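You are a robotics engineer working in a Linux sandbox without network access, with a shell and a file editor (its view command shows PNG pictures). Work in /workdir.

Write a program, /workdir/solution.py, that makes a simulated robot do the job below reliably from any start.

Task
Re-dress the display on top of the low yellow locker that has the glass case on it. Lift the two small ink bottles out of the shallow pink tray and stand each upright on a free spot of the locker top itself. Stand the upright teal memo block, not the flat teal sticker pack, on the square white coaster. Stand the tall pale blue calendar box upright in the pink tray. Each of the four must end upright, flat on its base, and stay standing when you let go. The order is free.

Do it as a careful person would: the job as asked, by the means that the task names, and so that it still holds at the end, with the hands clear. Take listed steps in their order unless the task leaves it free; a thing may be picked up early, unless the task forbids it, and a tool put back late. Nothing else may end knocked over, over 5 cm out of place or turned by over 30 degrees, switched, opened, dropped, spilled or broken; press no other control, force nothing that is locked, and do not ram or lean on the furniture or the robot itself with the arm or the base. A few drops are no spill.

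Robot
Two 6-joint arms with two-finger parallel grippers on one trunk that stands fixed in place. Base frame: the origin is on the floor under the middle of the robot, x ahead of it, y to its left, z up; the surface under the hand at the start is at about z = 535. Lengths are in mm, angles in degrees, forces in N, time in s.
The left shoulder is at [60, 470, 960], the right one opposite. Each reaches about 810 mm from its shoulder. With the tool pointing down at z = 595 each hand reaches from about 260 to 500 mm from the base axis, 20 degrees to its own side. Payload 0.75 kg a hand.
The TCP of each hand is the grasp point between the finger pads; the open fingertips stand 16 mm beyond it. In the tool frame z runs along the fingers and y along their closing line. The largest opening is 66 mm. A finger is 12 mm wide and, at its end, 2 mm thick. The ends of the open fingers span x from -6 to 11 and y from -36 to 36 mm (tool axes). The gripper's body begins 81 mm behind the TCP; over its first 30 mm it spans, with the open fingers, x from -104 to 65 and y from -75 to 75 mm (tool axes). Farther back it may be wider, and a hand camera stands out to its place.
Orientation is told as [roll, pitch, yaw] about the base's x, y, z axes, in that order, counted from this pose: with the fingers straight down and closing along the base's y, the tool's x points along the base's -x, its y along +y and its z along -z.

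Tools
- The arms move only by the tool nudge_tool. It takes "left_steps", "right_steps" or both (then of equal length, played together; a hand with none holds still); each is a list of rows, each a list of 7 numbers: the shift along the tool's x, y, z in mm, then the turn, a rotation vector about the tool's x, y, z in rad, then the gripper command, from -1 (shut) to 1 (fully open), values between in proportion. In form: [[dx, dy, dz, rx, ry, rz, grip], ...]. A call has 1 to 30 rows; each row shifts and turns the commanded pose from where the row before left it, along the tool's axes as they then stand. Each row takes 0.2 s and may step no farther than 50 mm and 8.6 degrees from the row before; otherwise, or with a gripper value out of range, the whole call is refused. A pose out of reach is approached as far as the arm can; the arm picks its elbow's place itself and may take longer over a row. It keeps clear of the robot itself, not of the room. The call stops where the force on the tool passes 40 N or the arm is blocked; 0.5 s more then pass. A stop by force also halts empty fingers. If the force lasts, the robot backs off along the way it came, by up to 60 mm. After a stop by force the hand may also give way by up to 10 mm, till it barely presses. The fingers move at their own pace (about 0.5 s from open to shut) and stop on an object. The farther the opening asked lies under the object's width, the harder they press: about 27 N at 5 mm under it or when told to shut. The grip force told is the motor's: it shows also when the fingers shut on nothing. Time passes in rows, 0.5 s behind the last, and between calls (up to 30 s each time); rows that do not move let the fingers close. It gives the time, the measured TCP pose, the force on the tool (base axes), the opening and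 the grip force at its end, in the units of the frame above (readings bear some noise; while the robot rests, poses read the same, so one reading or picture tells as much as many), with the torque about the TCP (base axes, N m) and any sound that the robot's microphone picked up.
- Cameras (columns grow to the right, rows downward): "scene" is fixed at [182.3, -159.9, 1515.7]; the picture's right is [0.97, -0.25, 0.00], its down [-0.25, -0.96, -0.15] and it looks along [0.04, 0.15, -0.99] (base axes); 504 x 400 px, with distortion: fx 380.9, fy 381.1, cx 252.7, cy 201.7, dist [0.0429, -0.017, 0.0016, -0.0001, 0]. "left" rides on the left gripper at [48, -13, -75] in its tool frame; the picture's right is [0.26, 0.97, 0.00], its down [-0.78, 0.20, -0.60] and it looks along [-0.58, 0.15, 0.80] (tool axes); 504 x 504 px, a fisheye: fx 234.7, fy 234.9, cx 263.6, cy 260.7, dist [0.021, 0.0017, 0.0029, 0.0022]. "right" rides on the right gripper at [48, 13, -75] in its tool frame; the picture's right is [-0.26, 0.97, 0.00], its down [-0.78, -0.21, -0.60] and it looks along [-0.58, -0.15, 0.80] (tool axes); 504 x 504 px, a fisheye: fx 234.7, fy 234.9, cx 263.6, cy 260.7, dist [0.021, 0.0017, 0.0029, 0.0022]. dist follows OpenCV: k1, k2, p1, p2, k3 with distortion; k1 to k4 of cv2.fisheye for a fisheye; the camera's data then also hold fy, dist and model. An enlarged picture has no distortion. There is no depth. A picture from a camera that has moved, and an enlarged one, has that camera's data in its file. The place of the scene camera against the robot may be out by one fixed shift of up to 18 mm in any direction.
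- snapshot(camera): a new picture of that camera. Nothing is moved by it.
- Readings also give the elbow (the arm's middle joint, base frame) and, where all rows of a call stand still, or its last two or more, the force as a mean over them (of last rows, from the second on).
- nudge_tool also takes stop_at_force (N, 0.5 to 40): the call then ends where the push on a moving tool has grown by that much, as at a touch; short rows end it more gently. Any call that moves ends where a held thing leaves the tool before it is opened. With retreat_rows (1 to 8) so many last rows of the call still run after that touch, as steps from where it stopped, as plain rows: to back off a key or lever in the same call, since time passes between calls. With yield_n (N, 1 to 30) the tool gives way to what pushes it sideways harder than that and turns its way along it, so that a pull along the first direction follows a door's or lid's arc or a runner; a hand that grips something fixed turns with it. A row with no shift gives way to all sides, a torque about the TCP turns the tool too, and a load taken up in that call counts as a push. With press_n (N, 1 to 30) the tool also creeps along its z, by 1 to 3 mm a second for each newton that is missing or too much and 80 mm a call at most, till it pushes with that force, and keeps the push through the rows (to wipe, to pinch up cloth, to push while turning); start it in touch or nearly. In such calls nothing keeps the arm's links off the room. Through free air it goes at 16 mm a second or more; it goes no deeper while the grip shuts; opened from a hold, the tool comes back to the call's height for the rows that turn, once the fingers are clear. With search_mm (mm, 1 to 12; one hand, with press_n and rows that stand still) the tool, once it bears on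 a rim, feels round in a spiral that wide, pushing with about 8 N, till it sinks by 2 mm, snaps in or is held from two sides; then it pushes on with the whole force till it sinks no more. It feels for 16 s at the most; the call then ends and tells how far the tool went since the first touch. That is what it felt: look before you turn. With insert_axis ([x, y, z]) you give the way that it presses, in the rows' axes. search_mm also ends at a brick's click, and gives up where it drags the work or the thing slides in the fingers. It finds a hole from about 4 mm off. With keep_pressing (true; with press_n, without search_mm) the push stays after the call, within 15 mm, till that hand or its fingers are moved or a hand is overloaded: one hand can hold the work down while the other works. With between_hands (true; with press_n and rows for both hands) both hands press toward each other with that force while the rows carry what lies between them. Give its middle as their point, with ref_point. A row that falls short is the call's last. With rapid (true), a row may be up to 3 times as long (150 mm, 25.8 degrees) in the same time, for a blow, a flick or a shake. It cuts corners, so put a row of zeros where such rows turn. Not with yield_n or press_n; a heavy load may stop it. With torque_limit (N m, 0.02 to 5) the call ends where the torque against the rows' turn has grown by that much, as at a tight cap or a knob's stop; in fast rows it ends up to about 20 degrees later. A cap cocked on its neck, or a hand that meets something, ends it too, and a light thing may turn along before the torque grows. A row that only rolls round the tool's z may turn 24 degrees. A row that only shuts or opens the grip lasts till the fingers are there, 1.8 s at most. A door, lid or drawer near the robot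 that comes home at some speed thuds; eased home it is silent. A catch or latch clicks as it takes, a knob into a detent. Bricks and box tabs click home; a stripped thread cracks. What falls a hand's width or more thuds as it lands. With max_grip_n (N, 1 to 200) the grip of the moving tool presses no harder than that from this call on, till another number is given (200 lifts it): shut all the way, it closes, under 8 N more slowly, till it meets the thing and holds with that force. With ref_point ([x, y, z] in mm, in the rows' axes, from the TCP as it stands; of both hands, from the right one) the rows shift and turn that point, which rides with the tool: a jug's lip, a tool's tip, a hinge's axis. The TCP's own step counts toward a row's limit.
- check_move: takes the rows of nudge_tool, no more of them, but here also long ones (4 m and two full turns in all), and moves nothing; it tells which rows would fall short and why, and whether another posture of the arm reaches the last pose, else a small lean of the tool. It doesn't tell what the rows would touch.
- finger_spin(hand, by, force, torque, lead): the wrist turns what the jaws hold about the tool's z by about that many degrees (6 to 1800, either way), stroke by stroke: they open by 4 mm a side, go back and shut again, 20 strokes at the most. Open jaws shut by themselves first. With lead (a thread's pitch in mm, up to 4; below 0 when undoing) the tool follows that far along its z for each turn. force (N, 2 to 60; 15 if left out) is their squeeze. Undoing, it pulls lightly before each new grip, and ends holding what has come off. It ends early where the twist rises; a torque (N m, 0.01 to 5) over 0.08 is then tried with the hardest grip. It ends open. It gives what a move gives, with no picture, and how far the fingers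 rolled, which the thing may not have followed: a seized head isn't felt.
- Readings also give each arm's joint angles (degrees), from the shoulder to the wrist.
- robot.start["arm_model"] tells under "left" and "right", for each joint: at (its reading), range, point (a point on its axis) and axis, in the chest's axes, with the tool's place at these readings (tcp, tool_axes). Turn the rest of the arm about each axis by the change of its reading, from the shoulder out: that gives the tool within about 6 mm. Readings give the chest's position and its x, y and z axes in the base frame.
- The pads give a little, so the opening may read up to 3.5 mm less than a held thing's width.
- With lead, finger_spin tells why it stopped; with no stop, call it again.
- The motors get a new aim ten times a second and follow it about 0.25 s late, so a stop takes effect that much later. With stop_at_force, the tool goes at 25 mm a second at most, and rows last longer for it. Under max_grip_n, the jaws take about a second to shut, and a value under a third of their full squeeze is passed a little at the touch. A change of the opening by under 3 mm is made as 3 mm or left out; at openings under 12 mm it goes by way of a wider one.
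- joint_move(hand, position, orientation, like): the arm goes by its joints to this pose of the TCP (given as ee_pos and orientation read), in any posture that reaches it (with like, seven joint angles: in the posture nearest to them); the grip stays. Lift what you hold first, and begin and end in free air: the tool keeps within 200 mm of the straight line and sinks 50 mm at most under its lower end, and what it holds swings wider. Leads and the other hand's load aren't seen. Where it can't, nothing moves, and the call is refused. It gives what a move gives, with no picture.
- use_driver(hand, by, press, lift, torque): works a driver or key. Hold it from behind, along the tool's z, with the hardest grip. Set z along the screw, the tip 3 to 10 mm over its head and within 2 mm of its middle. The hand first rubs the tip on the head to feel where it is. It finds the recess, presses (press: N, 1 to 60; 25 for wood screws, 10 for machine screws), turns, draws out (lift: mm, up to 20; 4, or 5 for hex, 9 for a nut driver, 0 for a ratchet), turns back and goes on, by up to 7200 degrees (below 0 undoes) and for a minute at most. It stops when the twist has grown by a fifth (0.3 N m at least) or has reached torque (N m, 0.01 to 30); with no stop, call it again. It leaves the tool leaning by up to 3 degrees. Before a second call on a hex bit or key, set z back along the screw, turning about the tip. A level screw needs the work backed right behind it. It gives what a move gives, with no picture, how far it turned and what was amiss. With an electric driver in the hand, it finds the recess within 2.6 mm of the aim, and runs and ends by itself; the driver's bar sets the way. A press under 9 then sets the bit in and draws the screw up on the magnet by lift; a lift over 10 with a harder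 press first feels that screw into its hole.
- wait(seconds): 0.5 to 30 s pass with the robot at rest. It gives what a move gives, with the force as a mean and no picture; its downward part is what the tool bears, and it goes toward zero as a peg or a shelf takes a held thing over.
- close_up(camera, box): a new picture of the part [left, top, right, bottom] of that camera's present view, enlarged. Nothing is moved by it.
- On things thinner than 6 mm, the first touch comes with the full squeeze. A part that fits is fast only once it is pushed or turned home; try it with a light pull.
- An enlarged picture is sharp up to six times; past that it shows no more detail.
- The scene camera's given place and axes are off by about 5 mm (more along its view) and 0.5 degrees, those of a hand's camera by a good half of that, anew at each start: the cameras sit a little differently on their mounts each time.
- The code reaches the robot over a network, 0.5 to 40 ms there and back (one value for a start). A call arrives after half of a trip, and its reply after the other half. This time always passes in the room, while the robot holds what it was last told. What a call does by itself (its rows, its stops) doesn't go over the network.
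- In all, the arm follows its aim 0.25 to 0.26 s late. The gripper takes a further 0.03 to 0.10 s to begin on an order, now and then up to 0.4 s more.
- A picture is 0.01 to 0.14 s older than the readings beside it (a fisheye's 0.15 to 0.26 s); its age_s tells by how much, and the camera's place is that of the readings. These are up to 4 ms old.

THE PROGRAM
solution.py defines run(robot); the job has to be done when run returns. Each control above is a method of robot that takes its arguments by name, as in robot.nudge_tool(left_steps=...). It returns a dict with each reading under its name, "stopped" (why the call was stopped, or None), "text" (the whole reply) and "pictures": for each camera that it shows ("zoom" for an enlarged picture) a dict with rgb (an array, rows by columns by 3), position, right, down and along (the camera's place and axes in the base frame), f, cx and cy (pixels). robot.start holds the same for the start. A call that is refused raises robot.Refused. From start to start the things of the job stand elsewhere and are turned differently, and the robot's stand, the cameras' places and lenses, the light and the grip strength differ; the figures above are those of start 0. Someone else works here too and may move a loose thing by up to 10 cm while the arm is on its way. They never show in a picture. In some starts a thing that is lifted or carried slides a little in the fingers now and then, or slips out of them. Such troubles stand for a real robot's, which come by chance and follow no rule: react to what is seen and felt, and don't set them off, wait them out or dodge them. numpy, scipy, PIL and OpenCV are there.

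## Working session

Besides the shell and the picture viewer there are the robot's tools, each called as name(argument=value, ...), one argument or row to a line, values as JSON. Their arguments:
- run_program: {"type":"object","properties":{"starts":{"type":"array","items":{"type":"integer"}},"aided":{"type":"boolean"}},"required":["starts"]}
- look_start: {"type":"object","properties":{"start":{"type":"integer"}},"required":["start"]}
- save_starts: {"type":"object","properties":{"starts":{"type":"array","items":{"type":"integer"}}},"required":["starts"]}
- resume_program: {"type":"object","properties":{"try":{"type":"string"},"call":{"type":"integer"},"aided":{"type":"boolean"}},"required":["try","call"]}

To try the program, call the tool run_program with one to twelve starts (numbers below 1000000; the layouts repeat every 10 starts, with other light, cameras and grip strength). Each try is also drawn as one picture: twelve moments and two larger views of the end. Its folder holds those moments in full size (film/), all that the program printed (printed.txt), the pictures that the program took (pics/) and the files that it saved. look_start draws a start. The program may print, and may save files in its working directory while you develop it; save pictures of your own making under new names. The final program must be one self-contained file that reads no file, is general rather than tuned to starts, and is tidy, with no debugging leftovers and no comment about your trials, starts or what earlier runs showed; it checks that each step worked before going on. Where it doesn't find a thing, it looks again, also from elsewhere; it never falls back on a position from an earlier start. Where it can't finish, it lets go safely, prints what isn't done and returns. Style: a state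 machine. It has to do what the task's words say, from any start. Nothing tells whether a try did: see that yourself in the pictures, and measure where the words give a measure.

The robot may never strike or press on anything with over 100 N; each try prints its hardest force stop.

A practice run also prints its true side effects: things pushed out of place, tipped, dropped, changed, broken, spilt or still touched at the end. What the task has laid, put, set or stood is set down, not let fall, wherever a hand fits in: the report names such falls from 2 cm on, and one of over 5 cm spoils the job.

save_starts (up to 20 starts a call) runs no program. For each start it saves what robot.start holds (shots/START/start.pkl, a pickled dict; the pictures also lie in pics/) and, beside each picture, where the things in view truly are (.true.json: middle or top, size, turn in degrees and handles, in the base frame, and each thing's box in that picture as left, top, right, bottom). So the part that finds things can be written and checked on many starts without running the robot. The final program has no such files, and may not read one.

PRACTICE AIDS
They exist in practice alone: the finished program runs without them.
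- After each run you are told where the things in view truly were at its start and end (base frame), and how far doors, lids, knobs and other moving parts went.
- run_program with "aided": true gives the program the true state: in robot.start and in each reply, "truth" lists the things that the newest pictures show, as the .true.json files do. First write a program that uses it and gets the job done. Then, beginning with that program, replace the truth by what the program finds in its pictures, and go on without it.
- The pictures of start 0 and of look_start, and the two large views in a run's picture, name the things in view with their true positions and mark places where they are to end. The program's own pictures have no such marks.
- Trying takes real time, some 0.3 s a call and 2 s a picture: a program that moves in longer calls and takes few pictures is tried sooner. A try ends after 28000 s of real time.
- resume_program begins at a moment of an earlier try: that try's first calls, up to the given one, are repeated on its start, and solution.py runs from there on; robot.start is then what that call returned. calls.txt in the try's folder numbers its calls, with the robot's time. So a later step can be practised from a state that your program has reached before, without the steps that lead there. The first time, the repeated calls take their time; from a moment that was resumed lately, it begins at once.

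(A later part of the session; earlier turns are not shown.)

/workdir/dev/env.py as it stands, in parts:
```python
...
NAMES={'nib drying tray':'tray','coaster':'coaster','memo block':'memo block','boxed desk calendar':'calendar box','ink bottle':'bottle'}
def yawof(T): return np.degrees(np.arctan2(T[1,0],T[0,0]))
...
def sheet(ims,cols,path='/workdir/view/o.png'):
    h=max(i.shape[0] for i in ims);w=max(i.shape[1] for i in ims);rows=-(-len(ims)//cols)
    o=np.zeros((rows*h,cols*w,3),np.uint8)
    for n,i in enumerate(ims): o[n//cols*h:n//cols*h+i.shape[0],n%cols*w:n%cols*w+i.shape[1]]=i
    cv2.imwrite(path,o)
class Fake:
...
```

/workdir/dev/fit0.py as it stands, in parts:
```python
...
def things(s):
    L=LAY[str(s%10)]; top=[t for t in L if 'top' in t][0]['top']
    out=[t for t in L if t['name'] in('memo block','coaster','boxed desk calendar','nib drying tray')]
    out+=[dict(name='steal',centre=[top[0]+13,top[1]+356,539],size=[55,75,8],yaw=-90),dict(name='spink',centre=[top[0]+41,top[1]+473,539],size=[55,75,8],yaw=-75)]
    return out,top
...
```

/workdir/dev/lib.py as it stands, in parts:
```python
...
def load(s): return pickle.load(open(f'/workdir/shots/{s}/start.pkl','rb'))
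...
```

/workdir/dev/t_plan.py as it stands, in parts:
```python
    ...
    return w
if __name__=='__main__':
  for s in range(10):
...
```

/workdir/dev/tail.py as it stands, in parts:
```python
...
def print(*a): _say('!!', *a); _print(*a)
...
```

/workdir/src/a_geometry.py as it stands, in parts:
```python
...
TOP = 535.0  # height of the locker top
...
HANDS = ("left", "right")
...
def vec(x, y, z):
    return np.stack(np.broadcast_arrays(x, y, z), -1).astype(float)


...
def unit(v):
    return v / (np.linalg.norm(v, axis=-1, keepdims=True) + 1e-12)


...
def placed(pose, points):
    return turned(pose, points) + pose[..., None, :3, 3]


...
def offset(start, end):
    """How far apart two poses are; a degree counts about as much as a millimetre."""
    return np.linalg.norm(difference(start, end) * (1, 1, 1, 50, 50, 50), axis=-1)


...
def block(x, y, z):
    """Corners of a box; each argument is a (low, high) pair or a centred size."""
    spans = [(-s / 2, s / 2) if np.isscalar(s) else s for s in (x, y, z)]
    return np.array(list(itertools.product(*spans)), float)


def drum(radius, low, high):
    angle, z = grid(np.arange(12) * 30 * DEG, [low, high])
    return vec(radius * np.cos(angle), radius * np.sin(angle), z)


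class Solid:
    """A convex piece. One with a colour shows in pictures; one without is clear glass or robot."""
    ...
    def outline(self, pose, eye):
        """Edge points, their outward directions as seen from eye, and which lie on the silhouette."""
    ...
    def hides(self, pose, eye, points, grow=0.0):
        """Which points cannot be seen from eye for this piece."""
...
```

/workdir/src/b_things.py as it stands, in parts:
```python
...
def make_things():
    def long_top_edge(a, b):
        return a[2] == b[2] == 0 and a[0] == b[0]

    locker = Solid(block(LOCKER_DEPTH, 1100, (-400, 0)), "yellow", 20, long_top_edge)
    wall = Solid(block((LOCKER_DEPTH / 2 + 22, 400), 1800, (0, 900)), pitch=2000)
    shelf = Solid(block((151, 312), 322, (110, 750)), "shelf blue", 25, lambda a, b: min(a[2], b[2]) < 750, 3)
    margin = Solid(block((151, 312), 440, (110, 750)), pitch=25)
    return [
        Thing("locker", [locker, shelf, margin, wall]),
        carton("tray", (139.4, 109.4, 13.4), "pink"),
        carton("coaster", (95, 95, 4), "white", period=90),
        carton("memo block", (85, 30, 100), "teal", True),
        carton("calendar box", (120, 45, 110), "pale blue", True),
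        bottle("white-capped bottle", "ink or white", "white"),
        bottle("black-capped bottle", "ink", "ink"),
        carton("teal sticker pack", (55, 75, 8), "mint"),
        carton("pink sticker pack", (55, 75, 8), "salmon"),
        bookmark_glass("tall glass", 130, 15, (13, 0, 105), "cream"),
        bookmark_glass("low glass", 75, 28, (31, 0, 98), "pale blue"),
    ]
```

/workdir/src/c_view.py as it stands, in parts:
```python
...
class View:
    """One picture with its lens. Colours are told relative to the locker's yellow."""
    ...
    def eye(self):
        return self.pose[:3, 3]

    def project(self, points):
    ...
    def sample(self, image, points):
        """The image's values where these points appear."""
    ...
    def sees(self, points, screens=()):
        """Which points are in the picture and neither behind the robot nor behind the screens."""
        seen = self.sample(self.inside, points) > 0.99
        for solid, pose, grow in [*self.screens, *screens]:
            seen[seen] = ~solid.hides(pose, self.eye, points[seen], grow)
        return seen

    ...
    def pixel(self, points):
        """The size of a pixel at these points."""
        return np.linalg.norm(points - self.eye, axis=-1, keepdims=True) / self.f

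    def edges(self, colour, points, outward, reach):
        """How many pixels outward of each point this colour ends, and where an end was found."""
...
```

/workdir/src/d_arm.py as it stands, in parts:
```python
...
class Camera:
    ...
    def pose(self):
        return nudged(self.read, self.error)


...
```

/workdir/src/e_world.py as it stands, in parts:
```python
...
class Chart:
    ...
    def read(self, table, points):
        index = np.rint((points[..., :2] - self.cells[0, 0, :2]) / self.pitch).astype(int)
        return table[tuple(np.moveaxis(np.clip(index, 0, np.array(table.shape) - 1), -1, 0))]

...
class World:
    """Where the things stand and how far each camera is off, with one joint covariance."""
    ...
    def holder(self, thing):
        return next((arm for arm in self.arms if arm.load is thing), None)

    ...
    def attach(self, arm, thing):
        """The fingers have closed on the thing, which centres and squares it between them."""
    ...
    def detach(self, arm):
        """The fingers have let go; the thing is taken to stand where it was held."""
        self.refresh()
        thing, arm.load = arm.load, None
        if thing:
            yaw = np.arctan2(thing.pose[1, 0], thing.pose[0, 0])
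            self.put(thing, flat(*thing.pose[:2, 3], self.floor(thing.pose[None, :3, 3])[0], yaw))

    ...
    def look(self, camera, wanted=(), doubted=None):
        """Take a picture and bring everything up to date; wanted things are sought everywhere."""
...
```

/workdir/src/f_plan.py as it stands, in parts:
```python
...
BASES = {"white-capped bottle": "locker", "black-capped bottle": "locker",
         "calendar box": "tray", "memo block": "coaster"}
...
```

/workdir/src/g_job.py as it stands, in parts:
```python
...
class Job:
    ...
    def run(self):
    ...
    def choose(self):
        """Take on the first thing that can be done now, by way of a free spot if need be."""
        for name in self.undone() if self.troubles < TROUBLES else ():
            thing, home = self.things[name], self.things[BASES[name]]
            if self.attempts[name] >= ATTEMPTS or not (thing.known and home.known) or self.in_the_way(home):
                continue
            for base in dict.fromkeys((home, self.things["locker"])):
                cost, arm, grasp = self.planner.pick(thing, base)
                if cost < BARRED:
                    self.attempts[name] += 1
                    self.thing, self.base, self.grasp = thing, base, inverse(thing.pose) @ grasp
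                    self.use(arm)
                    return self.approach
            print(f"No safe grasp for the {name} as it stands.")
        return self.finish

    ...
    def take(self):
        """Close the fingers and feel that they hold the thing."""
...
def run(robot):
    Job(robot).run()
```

```bash
cd /workdir && cat dev/env.py dev/tail.py dev/build.sh dev/bset.py dev/rep.py dev/tr.py dev/show.py dev/t_bot.py; ls runs
```

```text
import sys,time; sys.path.insert(0,'/workdir/dev')
from lib import *
exec(''.join(open(f).read() for f in sorted(glob.glob('/workdir/src/[a-z]_*.py'))))
np.set_printoptions(precision=1,suppress=True,linewidth=200)
LAY=json.load(open('/workdir/dev/layouts.json'))
NAMES={'nib drying tray':'tray','coaster':'coaster','memo block':'memo block','boxed desk calendar':'calendar box','ink bottle':'bottle'}
def yawof(T): return np.degrees(np.arctan2(T[1,0],T[0,0]))
def errs(w,L):
    out={}
    for t in w.things.values():
        c=[x for x in L if NAMES.get(x['name'],'?') in t.name and 'glass' not in t.name]
        if not c: continue
        if not t.known: out[t.name]=None; continue
        x=min(c,key=lambda x:np.linalg.norm(np.array(x['centre'][:2])-t.pose[:2,3])); per=np.degrees(t.period)
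        out[t.name]=np.r_[t.pose[:2,3]-x['centre'][:2],(yawof(t.pose)-x['yaw']+per/2)%per-per/2]
    return out
def drawn(w,view,k=1.5,screens=False,gamma=1):
    im=cv2.resize((255*(view.rgb[:,:,::-1]/255)**gamma).astype(np.uint8),None,fx=k,fy=k,interpolation=cv2.INTER_CUBIC)
    items=[(s,t.pose,(0,0,255) if t.sighting>=.5 else (255,0,255)) for t in w.known for s in t.shown]
    if screens: items+=[(s,p,(0,255,0)) for s,p,g in view.screens]
    for s,T,col in items:
        P,o,rim=s.outline(T,view.eye)
        if s.colour=='yellow': rim[:]=True
        u,v=view.project(P[rim])
        for a,b in zip(u,v):
            if abs(a)<1e4 and abs(b)<1e4: cv2.circle(im,(int((a+.5)*k),int((b+.5)*k)),1,col,-1)
    return im
def sheet(ims,cols,path='/workdir/view/o.png'):
    h=max(i.shape[0] for i in ims);w=max(i.shape[1] for i in ims);rows=-(-len(ims)//cols)
    o=np.zeros((rows*h,cols*w,3),np.uint8)
    for n,i in enumerate(ims): o[n//cols*h:n//cols*h+i.shape[0],n%cols*w:n%cols*w+i.shape[1]]=i
    cv2.imwrite(path,o)
class Fake:
    def __init__(s,start): s.start=start
def replay(run,upto):
    """World as believed after call `upto` of a logged run"""
    run=glob.glob(f'/workdir/runs/{run}')[0]; D=pickle.load(open(run+'/log.pkl','rb')); w=World(Fake(D['start'])); cams={c.name:c for c in [w.scene,*w.arms]}
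    for name,k,r in D['log'][:upto]:
        if name!='snapshot':
            for a in w.arms: a.take(r)
            continue
        b=r['belief']; cam=cams[k['camera']]; v=View(r['pictures'][k['camera']]); known=w.known
        cam.error=difference(cam.read,b['view']@inverse(cam.mount))
        for t in w.things.values():
            t.known=t.name in b['things']
            if t.known: t.pose=b['things'][t.name][0]
            if t.known and t not in known and not t.furniture: w.chart.forget(t)
        w.aim(cam,v)
        if w.things['locker'].known: w.chart.add(v,w.known,w.inland(Chart.cells))
    return w


# ======================= development logging =======================
import pickle as _pk, time as _tm, traceback as _tb
_LOG = []; _TXT = []
def _say(*a): _TXT.append(' '.join(str(x) for x in a))
np.set_printoptions(precision=1, suppress=True, linewidth=200)
_D = np.array([1, 1, 1, 1 / DEG, 1 / DEG, 1 / DEG])
class _Rec:
    def __init__(s, robot): s._r = robot; s.start = robot.start; s.Refused = robot.Refused
    def __getattr__(s, name):
        def call(**k):
            r = getattr(s._r, name)(**k); d = {a: b for a, b in r.items() if a != 'text'}
            _LOG.append((name, k, d)); return r
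        return call
def _wrap(cls, name, after):
    f = getattr(cls, name)
    def g(self, *a, **k):
        t = _tm.process_time(); r = f(self, *a, **k); after(self, r, _tm.process_time() - t, *a, **k); return r
    g.__name__ = name; setattr(cls, name, g)
def _look(w, r, dt, cam, view, *a, **k):
    _say('#%d look' % len(_LOG), cam.name[0], '%.1fs' % dt, cam.error * _D, ' '.join('%s %d/%d' % (t.name[:3], t.sighting * 100, t.visible * 100) for t in w.known if t.visible > .1),
         *['hold %s' % (difference(np.eye(4), a.load.hold) * _D) for a in w.arms if a.load])
    _LOG[-1][2]['belief'] = dict(view=view.pose, things={t.name: (t.pose, t.sighting) for t in w.known})
def _follow(a, r, dt, poses, **k):
    d = _LOG[-1][2]
    _say('#%d  move' % len(_LOG), a.name[0], len(poses), poses[-1][:3, 3], 'err', difference(poses[-1], a.pose) * _D, 'F', np.array(d[a.name + '_ft_force']), 'w', a.opening)
def _pick(p, r, dt, thing, base):
    _say('pick', thing.name, '%.1fs cost %.1f' % (dt, r[0]), *([r[1].name, 'at', thing.pose[:3, 3], 'tool z', r[2][:3, 2].round(2).tolist(), 'q', r[1].joints(r[2]) / DEG] if r[0] < BARRED else []))
_wrap(World, 'digest', _look); _wrap(Arm, 'follow', _follow); _wrap(Planner, 'pick', _pick)
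_wrap(World, 'put', lambda w, r, dt, t, p: _say('  put', t.name, p[:3, 3], 'yaw %.0f up %.2f' % (np.arctan2(p[1, 0], p[0, 0]) / DEG, p[2, 2]), 'score %.2f' % getattr(t, 'score', 0)))
_wrap(Planner, 'route', lambda p, r, dt, arm, goal: _say('  route %.1fs' % dt, *[c[:3, 3].round() for c in r]))
def _state(name):
    f = getattr(Job, name)
    def g(self): _say('==', name); return f(self)
    g.__name__ = name; setattr(Job, name, g)
for _n in STATES: _state(_n)
_print = print
def print(*a): _say('!!', *a); _print(*a)
def run(robot):
    job = Job(_Rec(robot))
    try: job.run()
    except Exception: _say(_tb.format_exc()); _print(_tb.format_exc())
    for t in job.world.known: _say('end', t.name, t.pose[:3, 3], '%.0f' % (np.arctan2(t.pose[1, 0], t.pose[0, 0]) / DEG))
    open('log.txt', 'w').write('\n'.join(_TXT) + '\n')
    _pk.dump(dict(start=dict(robot.start), log=_LOG, chart=(job.world.chart.seen, job.world.chart.bare)), open('log.pkl', 'wb'))
#!/bin/bash
cd /workdir; cat src/[a-z]_*.py > solution.py
if [ "$1" != final ]; then
python3 - <<'PY' >> solution.py
import re
s=open('/workdir/src/g_job.py').read(); s=s[s.index('# --- states'):]
print('STATES =',[n for n in re.findall(r'    def (\w+)\(self\):',s)])
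PY
cat dev/tail.py >> solution.py; fi
python3 -c "import solution" && wc -l solution.py
"""collect hand pictures of standing bottles with true poses (in the believed frame)"""
exec(open('/workdir/dev/env.py').read())
S=[]
for run in sorted(glob.glob('/workdir/runs/008*')+glob.glob('/workdir/runs/010*')):
    D=pickle.load(open(run+'/log.pkl','rb')); s=int(run.split('start')[1]); w=World(Fake(D['start'])); cams={c.name:c for c in [w.scene,*w.arms]}
    white=None
    for i,(name,k,r) in enumerate(D['log']):
        if name!='snapshot':
            for a in w.arms: a.take(r)
            continue
        b=r['belief']; T=r['truth']; cam=cams[k['camera']]; cam.error=difference(cam.read,b['view']@inverse(cam.mount))
        tr=[x for x in T if 'drying' in x['name']]
        if not tr or 'tray' not in b['things']: continue
        v=View(r['pictures'][k['camera']]); w.aim(cam,v)
        off=b['things']['tray'][0][:3,3]-np.r_[tr[0]['centre'][:2],TOP]; off[2]=0
        for x in T:
            if 'bottle' in x['name'] and x['tilt']<1 and x['foot_top_z'][0]<540:
                p=flat(*(np.r_[x['centre'][:2],x['foot_top_z'][0]]+off),x['yaw']*DEG)
                near=[n for n in b['things'] if 'bottle' in n and np.linalg.norm(b['things'][n][0][:3,3]-p[:3,3])<9]
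                if near and v.sees(placed(p,np.array([[0,0,50.]])))[0]: S.append(dict(run=run[-12:],n=i+1,name=near[0],pose=p,bel=b['things'][near[0]][0],sight=b['things'][near[0]][1],pic=r['pictures'][k['camera']],view=v.pose,screens=v.screens,cam=k['camera'],others=b['things']))
for s in S: s['screens']=[(x.corners,p,g) for x,p,g in s['screens']]
pickle.dump(S,open('/workdir/dev/bset.pkl','wb')); print(len(S))
"""rep.py RUN: summary of aided runs"""
import sys,glob,pickle,numpy as np,re
np.set_printoptions(precision=0,suppress=True,linewidth=200)
for run in sorted(glob.glob(f'/workdir/runs/{sys.argv[1]}*')):
    D=pickle.load(open(run+'/log.pkl','rb')); txt=open(run+'/log.txt').read(); out=[run.split('/')[-1],'%d calls'%len(D['log'])]
    T=D['log'][-1][2].get('truth')
    if T:
        g=lambda n:[x for x in T if x['name']==n]
        for a,b in (('memo block','coaster'),('boxed desk calendar','nib drying tray')):
            if g(a) and g(b):
                A,B=g(a)[0],g(b)[0]; d=np.subtract(A['centre'],B['centre']); y=np.radians(A['yaw']); c,s=np.cos(y),np.sin(y)
                out.append('%s (%.0f,%.0f) y%.0f z%d t%d'%(a[:3],c*d[0]+s*d[1],c*d[1]-s*d[0],(A['yaw']-B['yaw']+45)%90-45,A['centre'][2],A['tilt']))
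        out+=['bot %s t%d'%(np.array(x['centre']),x['tilt']) for x in g('ink bottle')]
    print(' | '.join(out))
    L=txt.split('\n'); last=''
    for l in L:
        if l.startswith('#'): last=l.split()[0]
        if l.startswith('!!') or 'Error' in l: print('    ',last,l[:170])
    print('     picks:',' '.join(re.sub(r'pick (\w{3}).* cost (\d+)\.\d ?(\w?).*',r'\1\2\3',l) for l in L if l.startswith('pick')))
"""tr.py run name from to: log lines with truth of the named thing"""
import sys,glob,pickle,re
run=glob.glob(f'/workdir/runs/{sys.argv[1]}')[0]; D=pickle.load(open(run+'/log.pkl','rb')); nm=sys.argv[2]; a,b=map(int,sys.argv[3:5]); n=0; mv=len(sys.argv)>5
for l in open(run+'/log.txt'):
    l=l.rstrip(); m=re.match(r'#(\d+)',l)
    if m: n=int(m[1])
    if not a<=n<=b or (l.startswith('  put') and nm[:3] not in l) or l.startswith('  route') and not mv or (' move ' in l and not mv): continue
    if ' look ' in l:
        l=re.sub(r' \d\.\ds \[[^\]]*\]','',l); l=re.sub(r' (loc|tea|pin|tal|low) \d+/\d+','',l); r=D['log'][n-1][2]
        B=[(k,v[0]) for k,v in r['belief']['things'].items() if nm in k]
        l+=' BEL '+' '.join('%.0f,%.0f,%.0f up%.2f'%(*p[:3,3],p[2,2]) for k,p in B)
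        l+=' TRUE '+' '.join('%s y%s t%s z%s'%([int(c) for c in x['centre']],int(x['yaw']),x['tilt'],int(x['foot_top_z'][0])) for x in r.get('truth',[]) if nm in x['name'])
    print(re.sub(r' +',' ',l)[:230])
"""show.py run call[:colour][@x,y,size] ...  overlays of logged beliefs"""
exec(open('/workdir/dev/env.py').read())
run=glob.glob(f'/workdir/runs/{sys.argv[1]}*')[0]; D=pickle.load(open(run+'/log.pkl','rb')); T={t.name:t for t in make_things()}; ims=[]
SZ=int(os.environ.get('SZ',500))
for a in sys.argv[2:]:
    if a=='chart':
        seen,bare=D['chart']; im=np.zeros(seen.shape+(3,),np.uint8); im[seen>0]=(0,160,160); im[bare<.5*seen]=(0,0,255)
        ims.append(cv2.resize(im[::-1,::-1],None,fx=SZ/350,fy=SZ/350,interpolation=cv2.INTER_NEAREST)); continue
    a,_,crop=a.partition('@'); n,_,col=a.partition(':'); name,k,r=D['log'][int(n)-1]
    v=View(r['pictures'][k['camera']]); v.pose=r['belief']['view']
    x0,y0,sz=map(int,crop.split(',')) if crop else (0,0,504); f=SZ/sz
    src=np.uint8(255*v.colours[col][...,None].repeat(3,2)) if col else np.uint8(255*(v.rgb[:,:,::-1]/255)**.75)
    im=cv2.resize(src[y0:y0+sz,x0:x0+sz],None,fx=f,fy=f,interpolation=cv2.INTER_CUBIC)
    for nm,(pose,sg) in r['belief']['things'].items():
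        for s in T[nm].shown:
            P,o,rim=s.outline(pose,v.eye); u,w=v.project(P[rim])
            for p,q in zip(u,w):
                if abs(p)<1e4 and abs(q)<1e4: cv2.circle(im,(int((p-x0+.5)*f),int((q-y0+.5)*f)),1,(0,0,255) if sg>=.5 else (255,0,255),-1)
    cv2.putText(im,a,(5,18),0,.55,(0,255,0),1); ims.append(im)
sheet(ims,int(os.environ.get('COLS',3)))
exec(open('/workdir/dev/env.py').read())
for s in (1,3,8):
    D=pickle.load(open(f'runs/005_start{s}/log.pkl','rb')); w=World(Fake(D['start'])); A=dict(zip(HANDS,w.arms)); out=[]
    B=[w.things[n] for n in list(BASES)[:2]]
    for i,e in enumerate(D['log'][:23]):
        if 'r' in e:
            for a in w.arms: a.take(e['r'])
        if 'scene' in e: w.digest(w.scene,View(e['scene']),w.things.values())
        elif 'pic' in e and i in(3,4,6,8,10,13,16,19,21):
            for b in B: b.known=False; b.pose=None; b.score=0
            w.digest(A[e['h']],View(e['pic']),B); E=errs(w,LAY[str(s)])
            out.append(' '.join('%.2f/%s'%(b.score,'%d:%d,%d,%d'%(b.sighting*100,*(E[b.name]-E['tray'])) if b.known else 'none') for b in B))
    print(s,' | '.join(out))
002_start0
005_start1
005_start3
005_start8
006_start1
007_start1
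008_start1
008_start3
008_start4
008_start8
009_start3
010_start0
010_start14
010_start2
010_start3
010_start5
010_start6
010_start7
010_start9
```

```bash
cd /workdir && cat > dev/v.py <<'EOF'
exec(open('/workdir/dev/env.py').read())
S=pickle.load(open('/workdir/dev/bset.pkl','rb'))
rng=np.random.default_rng(3)
S=[s for s in S if s['cam']!='scene']
d=np.array([np.linalg.norm(s['view'][:3,3]-s['pose'][:3,3]) for s in S])
print(np.percentile(d,[5,25,50,75,95]))
idx=[i for i in rng.permutation(len(S)) if d[i]<230][:12]
ims=[]
for i in idx:
    s=S[i]; v=View(s['pic']); v.pose=s['view']
    c=placed(s['pose'],np.array([[0,0,28.]])); u,w=v.project(c); r=int(48/v.pixel(c)[0,0])
    x0,y0=int(u[0]-r),int(w[0]-r); f=330/(2*r)
    M=np.array([[f,0,(-x0+.5)*f-.5],[0,f,(-y0+.5)*f-.5]])
    im=cv2.warpAffine(np.uint8(255*(v.rgb[:,:,::-1]/255)**.75),M,(330,330),flags=cv2.INTER_CUBIC)
    cv2.putText(im,'%s %d %s'%(s['run'][-7:],s['n'],s['name'][:5]),(3,14),0,.45,(0,255,0),1)
    ims.append(im)
sheet(ims,4)
EOF
python3 dev/v.py
```

```text
[121.4 183.7 241.9 317.  466.3]
```

View /workdir/view/o.png

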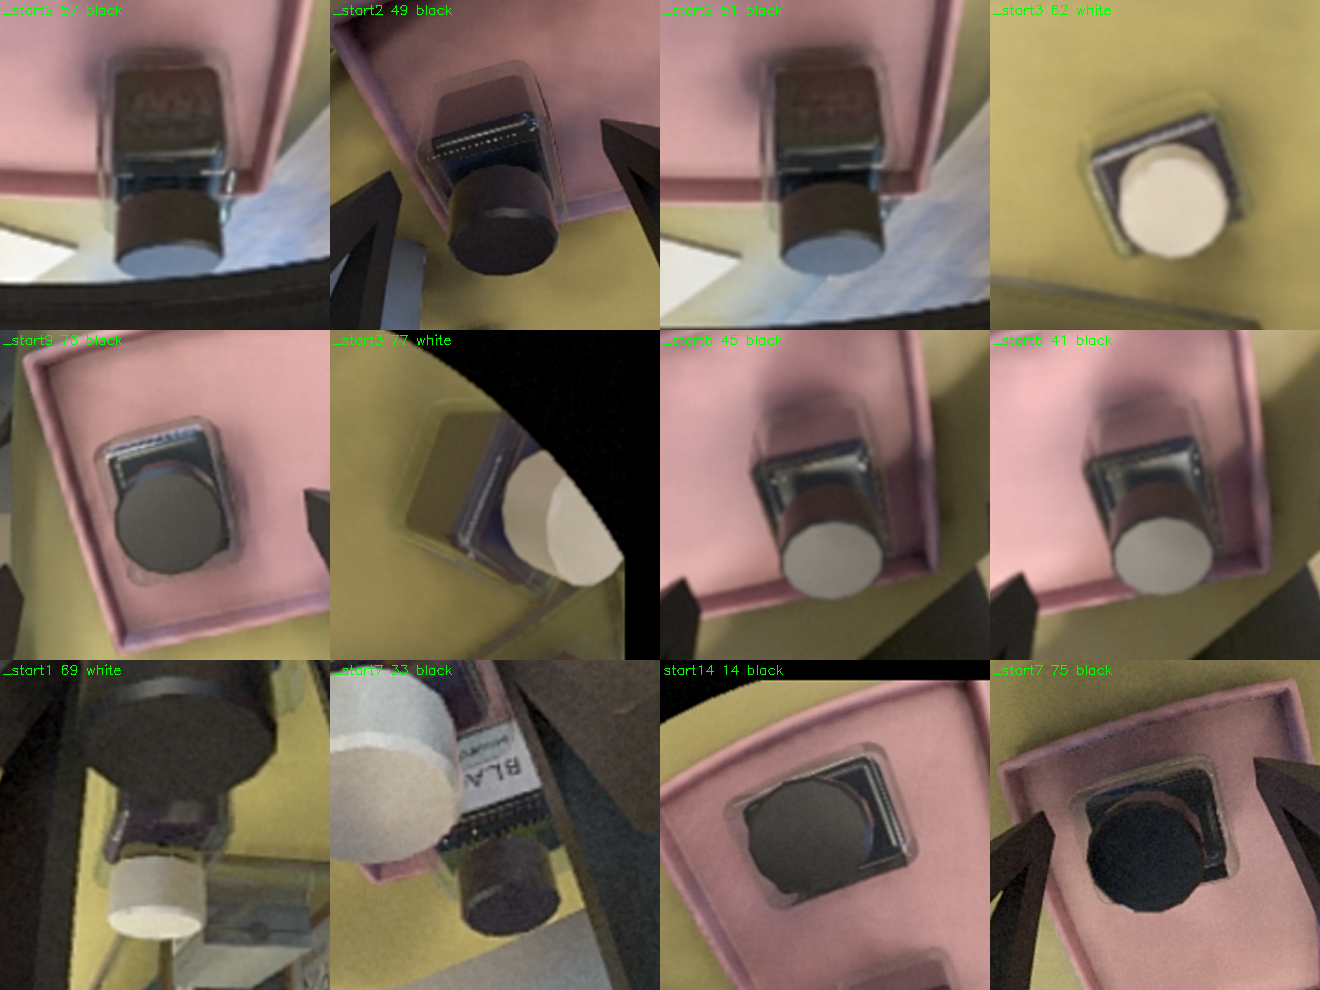

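```bash
cd /workdir && cat > dev/est.py <<'EOF'
"""est.py RUNGLOB [-v]: replay the estimator on logged runs and compare with truth"""
exec(open('/workdir/dev/env.py').read())
import re,multiprocessing as mp
cv2.setNumThreads(1)
def events(run):
    """{call number: [events before that call's look]} from log.txt"""
    E={}; state=thing=base=arm=None; n=0; held=False; prev=None
    for l in open(run+'/log.txt'):
        m=re.match(r'#(\d+)',l)
        if m: n=int(m[1])
        if l.startswith('pick') and ' at ' in l:
            m2=re.match(r'pick (.*) \d+\.\ds cost \S+ (\w+)',l); thing,arm=m2[1],m2[2]; base=BASES[thing]
        if l.startswith('=='): prev,state=state,l.split()[1]
        if m and ' look ' in l:
            ev=E.setdefault(n,{}); h='hold' in l
            if h and not held: ev['attach']=(arm,thing)
            if held and not h: ev['detach']=arm
            held=h
            ev['state']=state; ev['thing']=thing
            ev['doubted']=base if state=='carry' and base!='locker' else thing if state in('approach','release','recover') else None
            ev['all']=state in('survey','finish')
    return E
def truth_of(name,T,p):
    c=[x for x in T if NAMES.get(x['name'],'?') in name and 'glass' not in name]
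    return min(c,key=lambda x:np.linalg.norm(np.array(x['centre'])-p)) if c else None
def one(run):
    D=pickle.load(open(run+'/log.pkl','rb')); w=World(Fake(D['start'])); cams={c.name:c for c in [w.scene,*w.arms]}; E=events(run); L=D['log']; out=[]; rec=[]
    puts=[]; put0=w.put
    grip=1
    for i,(name,k,r) in enumerate(L):
        n=i+1
        if name!='snapshot':
            for a in w.arms: a.take(r)
            for h in HANDS:
                if h+'_steps' in k:
                    g=k[h+'_steps'][-1][6]; nxt=next((E[j] for j in sorted(E) if j>n),{})
                    if g<0 and 'attach' in nxt and not cams[h].load: w.attach(cams[h],w.things[nxt['attach'][1]]); w.things[nxt['attach'][1]].handled=True
                    if g>.9 and cams[h].load: w.detach(cams[h])
            continue
        ev=E[n]; cam=cams[k['camera']]; old={t:(t.pose.copy() if t.known else None) for t in w.things.values()}
        w.robot.snapshot=lambda camera:r
        t0=time.process_time()
        w.look(cam,w.things.values() if ev['all'] else (),w.things.get(ev['doubted']))
        dt=time.process_time()-t0
        T=r.get('truth',[]); ref=[(t,truth_of(t.name,T,t.pose[:3,3])) for t in (w.things['tray'],w.things['coaster']) if t.known]
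        ref=[(t,x) for t,x in ref if x]
        if not ref: continue
        for t in w.known:
            x=truth_of(t.name,T,t.pose[:3,3])
            if not x or not t.size: continue
            b,y=min(ref,key=lambda q:np.linalg.norm(q[0].pose[:3,3]-t.pose[:3,3]))
            c=placed(t.pose,np.array([[0,0,t.size[2]/2]]))[0]
            e=c-x['centre']; e[:2]-=b.pose[:2,3]-y['centre'][:2]
            ey=((yawof(t.pose)-x['yaw'])-(yawof(b.pose)-y['yaw']+45)%90+45+90)%180-90
            tilt=np.degrees(np.arccos(min(1,t.pose[2,2])))
            rec.append(dict(run=run.split('/')[-1],n=n,name=t.name,state=ev['state'],focus=ev['thing']==t.name,held=bool(w.holder(t)),e=e,ey=ey,tilt=tilt,ttilt=x['tilt'],s=t.sighting,v=t.visible,cam=cam.name,dt=dt,
                            jump=old[t] is not None and not w.holder(t) and offset(old[t],t.pose)>12,pose=t.pose,view=cam.pose@cam.mount))
    return rec
def line(q): return '%s #%d %s %s%s e%s yaw %.0f tilt %.0f/%.0f sight %d/%d%s'%(q['run'][1:].replace('_start','s'),q['n'],q['state'],q['name'][:5],'*' if q['held'] else '',np.round(q['e']).astype(int),q['ey'],q['tilt'],q['ttilt'],100*q['s'],100*q['v'],' JUMP' if q['jump'] else '')
if __name__=='__main__':
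    runs=[r for a in sys.argv[1:] if a[0]!='-' for r in sorted(glob.glob(f'/workdir/runs/{a}'))]
    with mp.Pool(2) as p: R=sum(p.map(one,runs,1),[])
    pickle.dump(R,open('/workdir/dev/est.pkl','wb'))
    print('mean look time %.2f'%np.mean([q['dt'] for q in R]))
    for kind in ('white','black','calen','memo'):
        for held in (False,True):
            Q=[q for q in R if q['name'].startswith(kind) and q['held']==held and q['focus'] and q['cam']!='scene' and q['state'] not in('survey','finish')]
            if not Q: continue
            P=lambda a:np.percentile(a,[50,90,100]).round(1)
            print(kind,'held' if held else 'free',len(Q),'xy',P([np.hypot(*q['e'][:2]) for q in Q]),'z',P([abs(q['e'][2]) for q in Q]),'yaw',P([abs(q['ey']) for q in Q]),'tilt',P([abs(q['tilt']-q['ttilt']) for q in Q]),'sight',np.percentile([100*q['s'] for q in Q],[0,10,50]).round(),'vis',np.percentile([100*q['v'] for q in Q],[0,10,50]).round())
    bad=[q for q in R if q['jump'] or (q['focus'] and q['cam']!='scene' and q['state'] not in('survey','finish') and (np.linalg.norm(q['e'])>7 or abs(q['ey'])>10 or abs(q['tilt']-q['ttilt'])>5 or q['s']<.5 or q['v']<.15))]
    print(len(bad),'bad')
    for q in bad[:60 if '-v' in sys.argv else 0]: print(line(q))
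EOF
time OMP_NUM_THREADS=1 OPENBLAS_NUM_THREADS=1 python3 dev/est.py '008*' '010*' -v
```

```text
mean look time 0.65
white free 71 xy [0.5 1.4 3.6] z [0.1 0.2 0.3] yaw [ 2.3  6.2 82.4] tilt [0.  0.1 0.1] sight [57. 68. 86.] vis [69. 81. 88.]
white held 78 xy [ 1.9  5.9 10.1] z [0.8 3.3 5.9] yaw [ 1.3  5.1 79.7] tilt [ 1.2  8.7 11.1] sight [56. 68. 87.] vis [55. 55. 60.]
black free 66 xy [0.8 2.4 3.5] z [0.2 0.4 0.5] yaw [2.3 4.1 8.5] tilt [0.  0.1 0.1] sight [36. 78. 88.] vis [52. 55. 60.]
black held 76 xy [3.  7.  9.7] z [1.2 2.7 7.3] yaw [1.2 2.3 5.2] tilt [0.8 2.9 5.8] sight [62. 71. 87.] vis [36. 38. 48.]
calen free 70 xy [1.1 2.6 9.5] z [0.2 0.5 4.9] yaw [ 0.5 13.4 63.5] tilt [ 0.1 85.1 85.2] sight [ 40.  68. 100.] vis [ 74.  90. 100.]
calen held 74 xy [ 1.2  8.2 11.2] z [ 1.   5.  36.2] yaw [ 0.5  1.1 15.6] tilt [  0.5  97.2 107.2] sight [54. 65. 95.] vis [50. 53. 63.]
memo free 69 xy [3.  4.4 7.5] z [0.2 0.4 0.5] yaw [0.4 1.  1.3] tilt [0.1 0.2 0.3] sight [ 75.  82. 100.] vis [ 98. 100. 100.]
memo held 75 xy [0.7 3.3 7. ] z [0.4 1.4 4.2] yaw [0.3 0.9 2.4] tilt [0.5 0.9 2.1] sight [ 86.  89. 100.] vis [48. 50. 65.]
89 bad
08s1 #37 set_down white* e[-3 -5 -1] yaw -1 tilt 1/6 sight 80/59
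08s3 #42 lift white* e[ 5  1 -3] yaw -2 tilt 8/0 sight 78/54
08s3 #45 carry white* e[ 5 -2  0] yaw -0 tilt 2/9 sight 96/71
08s3 #49 set_down white* e[ 4 -2  0] yaw 0 tilt 1/11 sight 90/71
08s3 #53 set_down white* e[ 6 -4  0] yaw -0 tilt 2/11 sight 90/71
08s3 #57 set_down white* e[ 6 -4  1] yaw 0 tilt 0/9 sight 93/71
08s3 #171 set_down black e[ 6 50  0] yaw -56 tilt 0/0 sight 62/38 JUMP
08s4 #32 carry white* e[-2  1  1] yaw -1 tilt 14/3 sight 75/57
10s0 #12 approach white e[0 0 0] yaw -1 tilt 0/0 sight 81/90 JUMP
10s0 #21 approach white e[0 0 0] yaw 79 tilt 0/0 sight 68/76 JUMP
10s0 #24 recover white e[0 0 0] yaw 82 tilt 0/0 sight 76/92
10s0 #29 approach white e[0 0 0] yaw -4 tilt 0/0 sight 81/88 JUMP
10s0 #73 set_down black e[ 27 -35  -4] yaw 87 tilt 0/0 sight 52/59 JUMP
10s0 #81 approach black e[0 1 0] yaw 3 tilt 0/0 sight 88/59 JUMP
10s0 #95 approach white e[-100 -150    0] yaw -56 tilt 0/0 sight 62/69 JUMP
10s0 #99 approach white e[ 56 -76 -11] yaw 44 tilt 90/0 sight 86/35 JUMP
10s0 #157 approach white e[ 6 -1 -7] yaw -75 tilt 90/0 sight 61/80 JUMP
10s0 #160 approach white e[-1 -2  0] yaw -2 tilt 0/0 sight 74/83 JUMP
10s0 #174 set_down white e[ 45 -33  -7] yaw -48 tilt 90/0 sight 100/14 JUMP
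10s0 #201 release white e[ 0 -1  0] yaw -17 tilt 0/0 sight 75/85 JUMP
10s14 #11 approach black e[2 2 0] yaw -75 tilt 0/0 sight 60/59 JUMP
10s14 #14 approach black e[1 1 0] yaw -2 tilt 0/0 sight 88/47 JUMP
10s14 #39 set_down white* e[-1  0  0] yaw -2 tilt 1/7 sight 96/73
10s2 #21 lift white* e[1 4 0] yaw 5 tilt 11/0 sight 79/57
10s2 #24 carry white* e[ 6  7 -3] yaw 5 tilt 1/11 sight 66/71
10s2 #29 set_down white* e[ 5  8 -3] yaw 5 tilt 0/10 sight 70/71
10s2 #33 set_down white* e[ 5  9 -3] yaw 5 tilt 1/10 sight 70/71
10s2 #36 set_down white* e[ 5  8 -3] yaw 3 tilt 1/9 sight 73/71
10s2 #80 set_down black* e[ 4 -6 -2] yaw -4 tilt 1/1 sight 80/50
10s2 #84 set_down black* e[ 4 -9 -2] yaw -4 tilt 14/12 sight 80/50
10s5 #7 approach white e[0 0 0] yaw -81 tilt 0/0 sight 57/83
10s5 #9 approach white e[0 0 0] yaw 2 tilt 0/0 sight 75/88 JUMP
10s5 #86 carry black* e[-6 -6 -6] yaw -3 tilt 19/20 sight 90/50
10s5 #91 set_down black* e[-5 -6 -7] yaw -2 tilt 20/21 sight 85/50
10s5 #95 set_down black* e[-5 -6 -6] yaw -2 tilt 20/20 sight 85/50
10s5 #99 set_down black* e[-5 -6 -7] yaw -2 tilt 20/20 sight 90/47
10s5 #103 set_down black* e[-6 -6 -6] yaw -2 tilt 19/20 sight 90/47
10s5 #105 set_down black* e[-5 -5 -6] yaw -2 tilt 19/20 sight 90/47
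10s5 #111 release black e[ 0 -3  0] yaw -4 tilt 0/0 sight 79/57 JUMP
10s5 #121 approach black e[ 9 15  0] yaw 89 tilt 0/0 sight 57/33 JUMP
10s5 #127 carry black e[ 1 -2  0] yaw -0 tilt 0/0 sight 77/64 JUMP
10s6 #57 approach black e[-1  1  0] yaw 3 tilt 0/0 sight 35/66
10s6 #77 carry black* e[0 0 0] yaw -1 tilt 24/18 sight 77/42
10s6 #82 set_down black* e[0 0 0] yaw -1 tilt 22/16 sight 83/42
10s6 #86 set_down black* e[ 0  1 -1] yaw -0 tilt 21/16 sight 83/42
10s6 #90 set_down black* e[ 1  1 -1] yaw -0 tilt 21/16 sight 77/42
10s7 #23 approach white e[0 0 0] yaw 80 tilt 0/0 sight 72/88
10s7 #26 approach white e[0 0 0] yaw 79 tilt 0/0 sight 76/80
10s7 #28 approach white e[0 0 0] yaw 79 tilt 0/0 sight 67/80
10s7 #33 lift white* e[-4  3  2] yaw 79 tilt 9/0 sight 67/80
10s7 #35 carry white* e[-1  8  0] yaw 80 tilt 2/11 sight 67/80
10s7 #40 set_down white* e[-3  1 -6] yaw 79 tilt 2/9 sight 64/80
10s7 #43 set_down white* e[-4  1 -6] yaw 78 tilt 1/8 sight 67/80
10s7 #47 set_down white* e[-4  1 -5] yaw 77 tilt 1/7 sight 70/80
10s7 #50 set_down white* e[-4  2 -4] yaw 77 tilt 1/6 sight 64/80
10s7 #54 set_down white* e[-3  1 -5] yaw 77 tilt 1/6 sight 67/80
10s7 #60 release white e[-1  1  0] yaw 2 tilt 0/0 sight 81/88 JUMP
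10s7 #149 approach memo  e[5 5 0] yaw -1 tilt 0/0 sight 100/100
10s7 #153 approach memo  e[5 5 0] yaw -1 tilt 0/0 sight 100/100
10s7 #156 approach memo  e[6 5 0] yaw -1 tilt 0/0 sight 100/100<string>:629: RuntimeWarning: overflow encountered in multiply

real	3m59.023s
user	6m53.743s
sys	0m20.792s
```

```bash
cd /workdir && cat > dev/t_b2.py <<'EOF'
exec(open('/workdir/dev/env.py').read())
S=[s for s in pickle.load(open('/workdir/dev/bset.pkl','rb')) if s['cam']!='scene']
S=[s for s in S if np.linalg.norm(s['view'][:3,3]-s['pose'][:3,3])<260]
print(len(S)); T={t.name:t for t in make_things()}; cache={}
def sol(c):
    k=c.tobytes()
    if k not in cache: cache[k]=Solid(c,pitch=400)
    return cache[k]
R={}
for s in S[::2]:
    v=View(s['pic']); v.pose=s['view']; v.screens=[(sol(c),p,g) for c,p,g in s['screens']]
    ink=Solid(block(37,29,(27,36)),'x',4); cap=Solid(drum(13,42,56),'x',5)
    pose=s['pose'].copy(); oth=[(x,p[0],1.5) for n,p in s['others'].items() if n!=s['name'] and n not in('tray','coaster') for x in T[n].shown]
    for col in ('ink or white','ink'):
      for it in range(4):
        rows=[];gs=[];rec=[]
        for so,ot in ((ink,cap),(cap,ink)):
            P,o,rim=so.outline(pose,v.eye); rim&=v.sees(P,oth)&~ot.hides(pose,v.eye,P+200*unit(P-v.eye),.5)&(v.sample(v.colours['ground'],P+o*6)>.5)
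            if not rim.any(): continue
            c=col if so is ink or 'black' in s['name'] else 'white' if col=='ink' else col
            g,f=v.edges(c,P[rim],o[rim],8); px=v.pixel(P[rim])[:,0]; L=so.points[rim]; tg=so.tangents[rim]
            for l,t,gg,ff,oo,pp in zip(L,tg,g*px,f,o[rim],P[rim]):
                kind=('cap ' if so is cap else 'ink ')+('vert' if abs(t[2])>.5 else ('top' if l[2] in(36,56) else 'low')+('' if so is cap else ' long' if abs(t[0])>.5 else ' short'))
                rec.append((kind,gg,ff))
                if ff and kind in('cap top','cap vert'): rows.append(oo[:2]); gs.append(gg)
        if len(gs)<6: rec=[]; break
        A=np.array(rows); b=np.array(gs); wt=1/(1+(b/1.5)**2)
        pose[:2,3]+=np.linalg.solve(A.T*wt@A+.5*np.eye(2),A.T*wt@b)
      for k,g,f in rec: R.setdefault((s['name'][:5],col,k),[]).append((g,f))
for k in sorted(R):
    a=np.array(R[k]); f=a[:,1]>0
    print(k,len(a),'found %.2f'%f.mean(),np.percentile(a[f,0],[10,25,50,75,90]).round(1))
EOF
python3 dev/t_b2.py
```

```text
280
('black', 'ink', 'cap top') 210 found 0.99 [-0.2 -0.1 -0.   0.1  0.3]
('black', 'ink', 'cap vert') 60 found 1.00 [-0.6 -0.4 -0.3  0.   0.1]
('black', 'ink', 'ink low long') 93 found 0.99 [-2.2 -2.1 -1.3 -0.1  0.9]
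('black', 'ink', 'ink low short') 151 found 0.99 [-2.6 -2.  -1.  -0.5 -0.1]
('black', 'ink', 'ink top long') 166 found 0.86 [-3.2 -2.5 -0.4  1.9  2.5]
('black', 'ink', 'ink top short') 182 found 0.92 [-3.2 -2.7 -1.6 -0.7 -0.1]
('black', 'ink', 'ink vert') 130 found 0.90 [-3.9 -2.5 -1.9 -1.2  0.4]
('black', 'ink or white', 'cap top') 211 found 0.99 [-0.2 -0.1  0.   0.1  0.3]
('black', 'ink or white', 'cap vert') 60 found 1.00 [-0.6 -0.4 -0.3  0.   0.2]
('black', 'ink or white', 'ink low long') 93 found 0.99 [-2.2 -2.1 -0.7  0.4  3.7]
('black', 'ink or white', 'ink low short') 151 found 0.99 [-2.7 -2.  -1.  -0.6 -0.2]
('black', 'ink or white', 'ink top long') 166 found 0.87 [-3.2 -2.3 -0.3  1.9  2.5]
('black', 'ink or white', 'ink top short') 182 found 0.94 [-3.2 -2.6 -1.4 -0.3  1.5]
('black', 'ink or white', 'ink vert') 130 found 0.90 [-3.9 -2.4 -1.8 -1.1  0.5]
('white', 'ink', 'cap top') 160 found 1.00 [-0.2 -0.1 -0.   0.1  0.2]
('white', 'ink', 'cap vert') 57 found 1.00 [-0.3 -0.1  0.1  0.2  0.3]
('white', 'ink', 'ink low long') 130 found 0.84 [-4.2 -3.2 -1.6 -0.6  0.5]
('white', 'ink', 'ink low short') 128 found 0.99 [-1.5 -0.7 -0.5 -0.1  0.3]
('white', 'ink', 'ink top long') 57 found 0.93 [-3.1 -2.5 -0.7  1.1  1.7]
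('white', 'ink', 'ink top short') 175 found 0.78 [-3.2 -2.7 -2.  -1.2 -0.3]
('white', 'ink', 'ink vert') 100 found 0.89 [-3.  -2.2 -1.5 -1.  -0.4]
('white', 'ink or white', 'cap top') 160 found 1.00 [-0.2 -0.1  0.   0.1  0.2]
('white', 'ink or white', 'cap vert') 57 found 1.00 [-0.2 -0.1  0.1  0.2  0.3]
('white', 'ink or white', 'ink low long') 129 found 0.83 [-4.2 -3.3 -1.5  0.   1.4]
('white', 'ink or white', 'ink low short') 128 found 0.99 [-1.5 -0.8 -0.5 -0.2  0.2]
('white', 'ink or white', 'ink top long') 57 found 0.98 [-3.1 -2.5 -0.7  1.1  1.7]
('white', 'ink or white', 'ink top short') 176 found 0.96 [-3.4 -2.9 -1.9 -0.8  0. ]
('white', 'ink or white', 'ink vert') 100 found 0.91 [-2.8 -2.2 -1.6 -1.  -0.2]
```

```bash
cd /workdir && cat > dev/t_b3.py <<'EOF'
exec(open('/workdir/dev/env.py').read())
S=[s for s in pickle.load(open('/workdir/dev/bset.pkl','rb')) if s['cam']!='scene']
S=[s for s in S if np.linalg.norm(s['view'][:3,3]-s['pose'][:3,3])<300]
T={t.name:t for t in make_things()}; cache={}
def sol(c):
    k=c.tobytes()
    if k not in cache: cache[k]=Solid(c,pitch=400)
    return cache[k]
zs=[4,14,22,26,29,32,35,38]; ax=np.arange(-25,25.1,.5)
V=np.stack([vec(*np.meshgrid(ax,ax,indexing='xy'),z) for z in zs]); acc={k:np.zeros((2,)+V.shape[:-1]) for k in('white','black')}
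cap=Solid(drum(13,42,56),'x',5); ink=Solid(block(42,34,(0,38)),'x',4)
for s in S:
    v=View(s['pic']); v.pose=s['view']; v.screens=[(sol(c),p,g) for c,p,g in s['screens']]
    pose=s['pose'].copy(); oth=[(x,p[0],2.5) for n,p in s['others'].items() if n!=s['name'] and n not in('tray',) for x in T[n].shown if x.colour!='yellow']
    ok=True
    for it in range(3):
        P,o,rim=cap.outline(pose,v.eye); rim&=v.sees(P,oth)&~ink.hides(pose,v.eye,P+200*unit(P-v.eye),.5)&(v.sample(v.colours['ground'],P+o*6)>.5)
        if rim.sum()<8: ok=False;break
        g,f=v.edges('ink or white',P[rim],o[rim],8); A=o[rim][f][:,:2]; b=(g*v.pixel(P[rim])[:,0])[f]; wt=1/(1+(b/1.5)**2)
        pose[:2,3]+=np.linalg.solve(A.T*wt@A+.5*np.eye(2),A.T*wt@b)
    if not ok: continue
    W=placed(pose,V.reshape(-1,3)); far=v.eye+(W-v.eye)*((TOP+3-v.eye[2])/(W[:,2]-v.eye[2]))[:,None]
    see=v.sees(far,oth+[(cap,pose,1)]); val=v.sample(v.colours['ink or white'],W)
    a=acc[s['name'][:5]]; a[0]+=see.reshape(V.shape[:-1]); a[1]+=(see*val).reshape(V.shape[:-1])
ims=[]
for k,a in acc.items():
    for z,n,m in zip(zs,a[0],a[1]):
        im=cv2.applyColorMap(np.uint8(255*m/np.maximum(n,1)),cv2.COLORMAP_JET); im=cv2.resize(im,None,fx=3,fy=3,interpolation=cv2.INTER_NEAREST)
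        for t in range(-20,21,5):
            p=int((t+25.25)*6); cv2.line(im,(p,0),(p,302),(128,128,128),1); cv2.line(im,(0,p),(302,p),(128,128,128),1)
        cv2.putText(im,f'{k} z{z}',(3,14),0,.5,(255,255,255),1); ims.append(im)
sheet(ims,4)
EOF
python3 dev/t_b3.py
```

```text
(no output)
```

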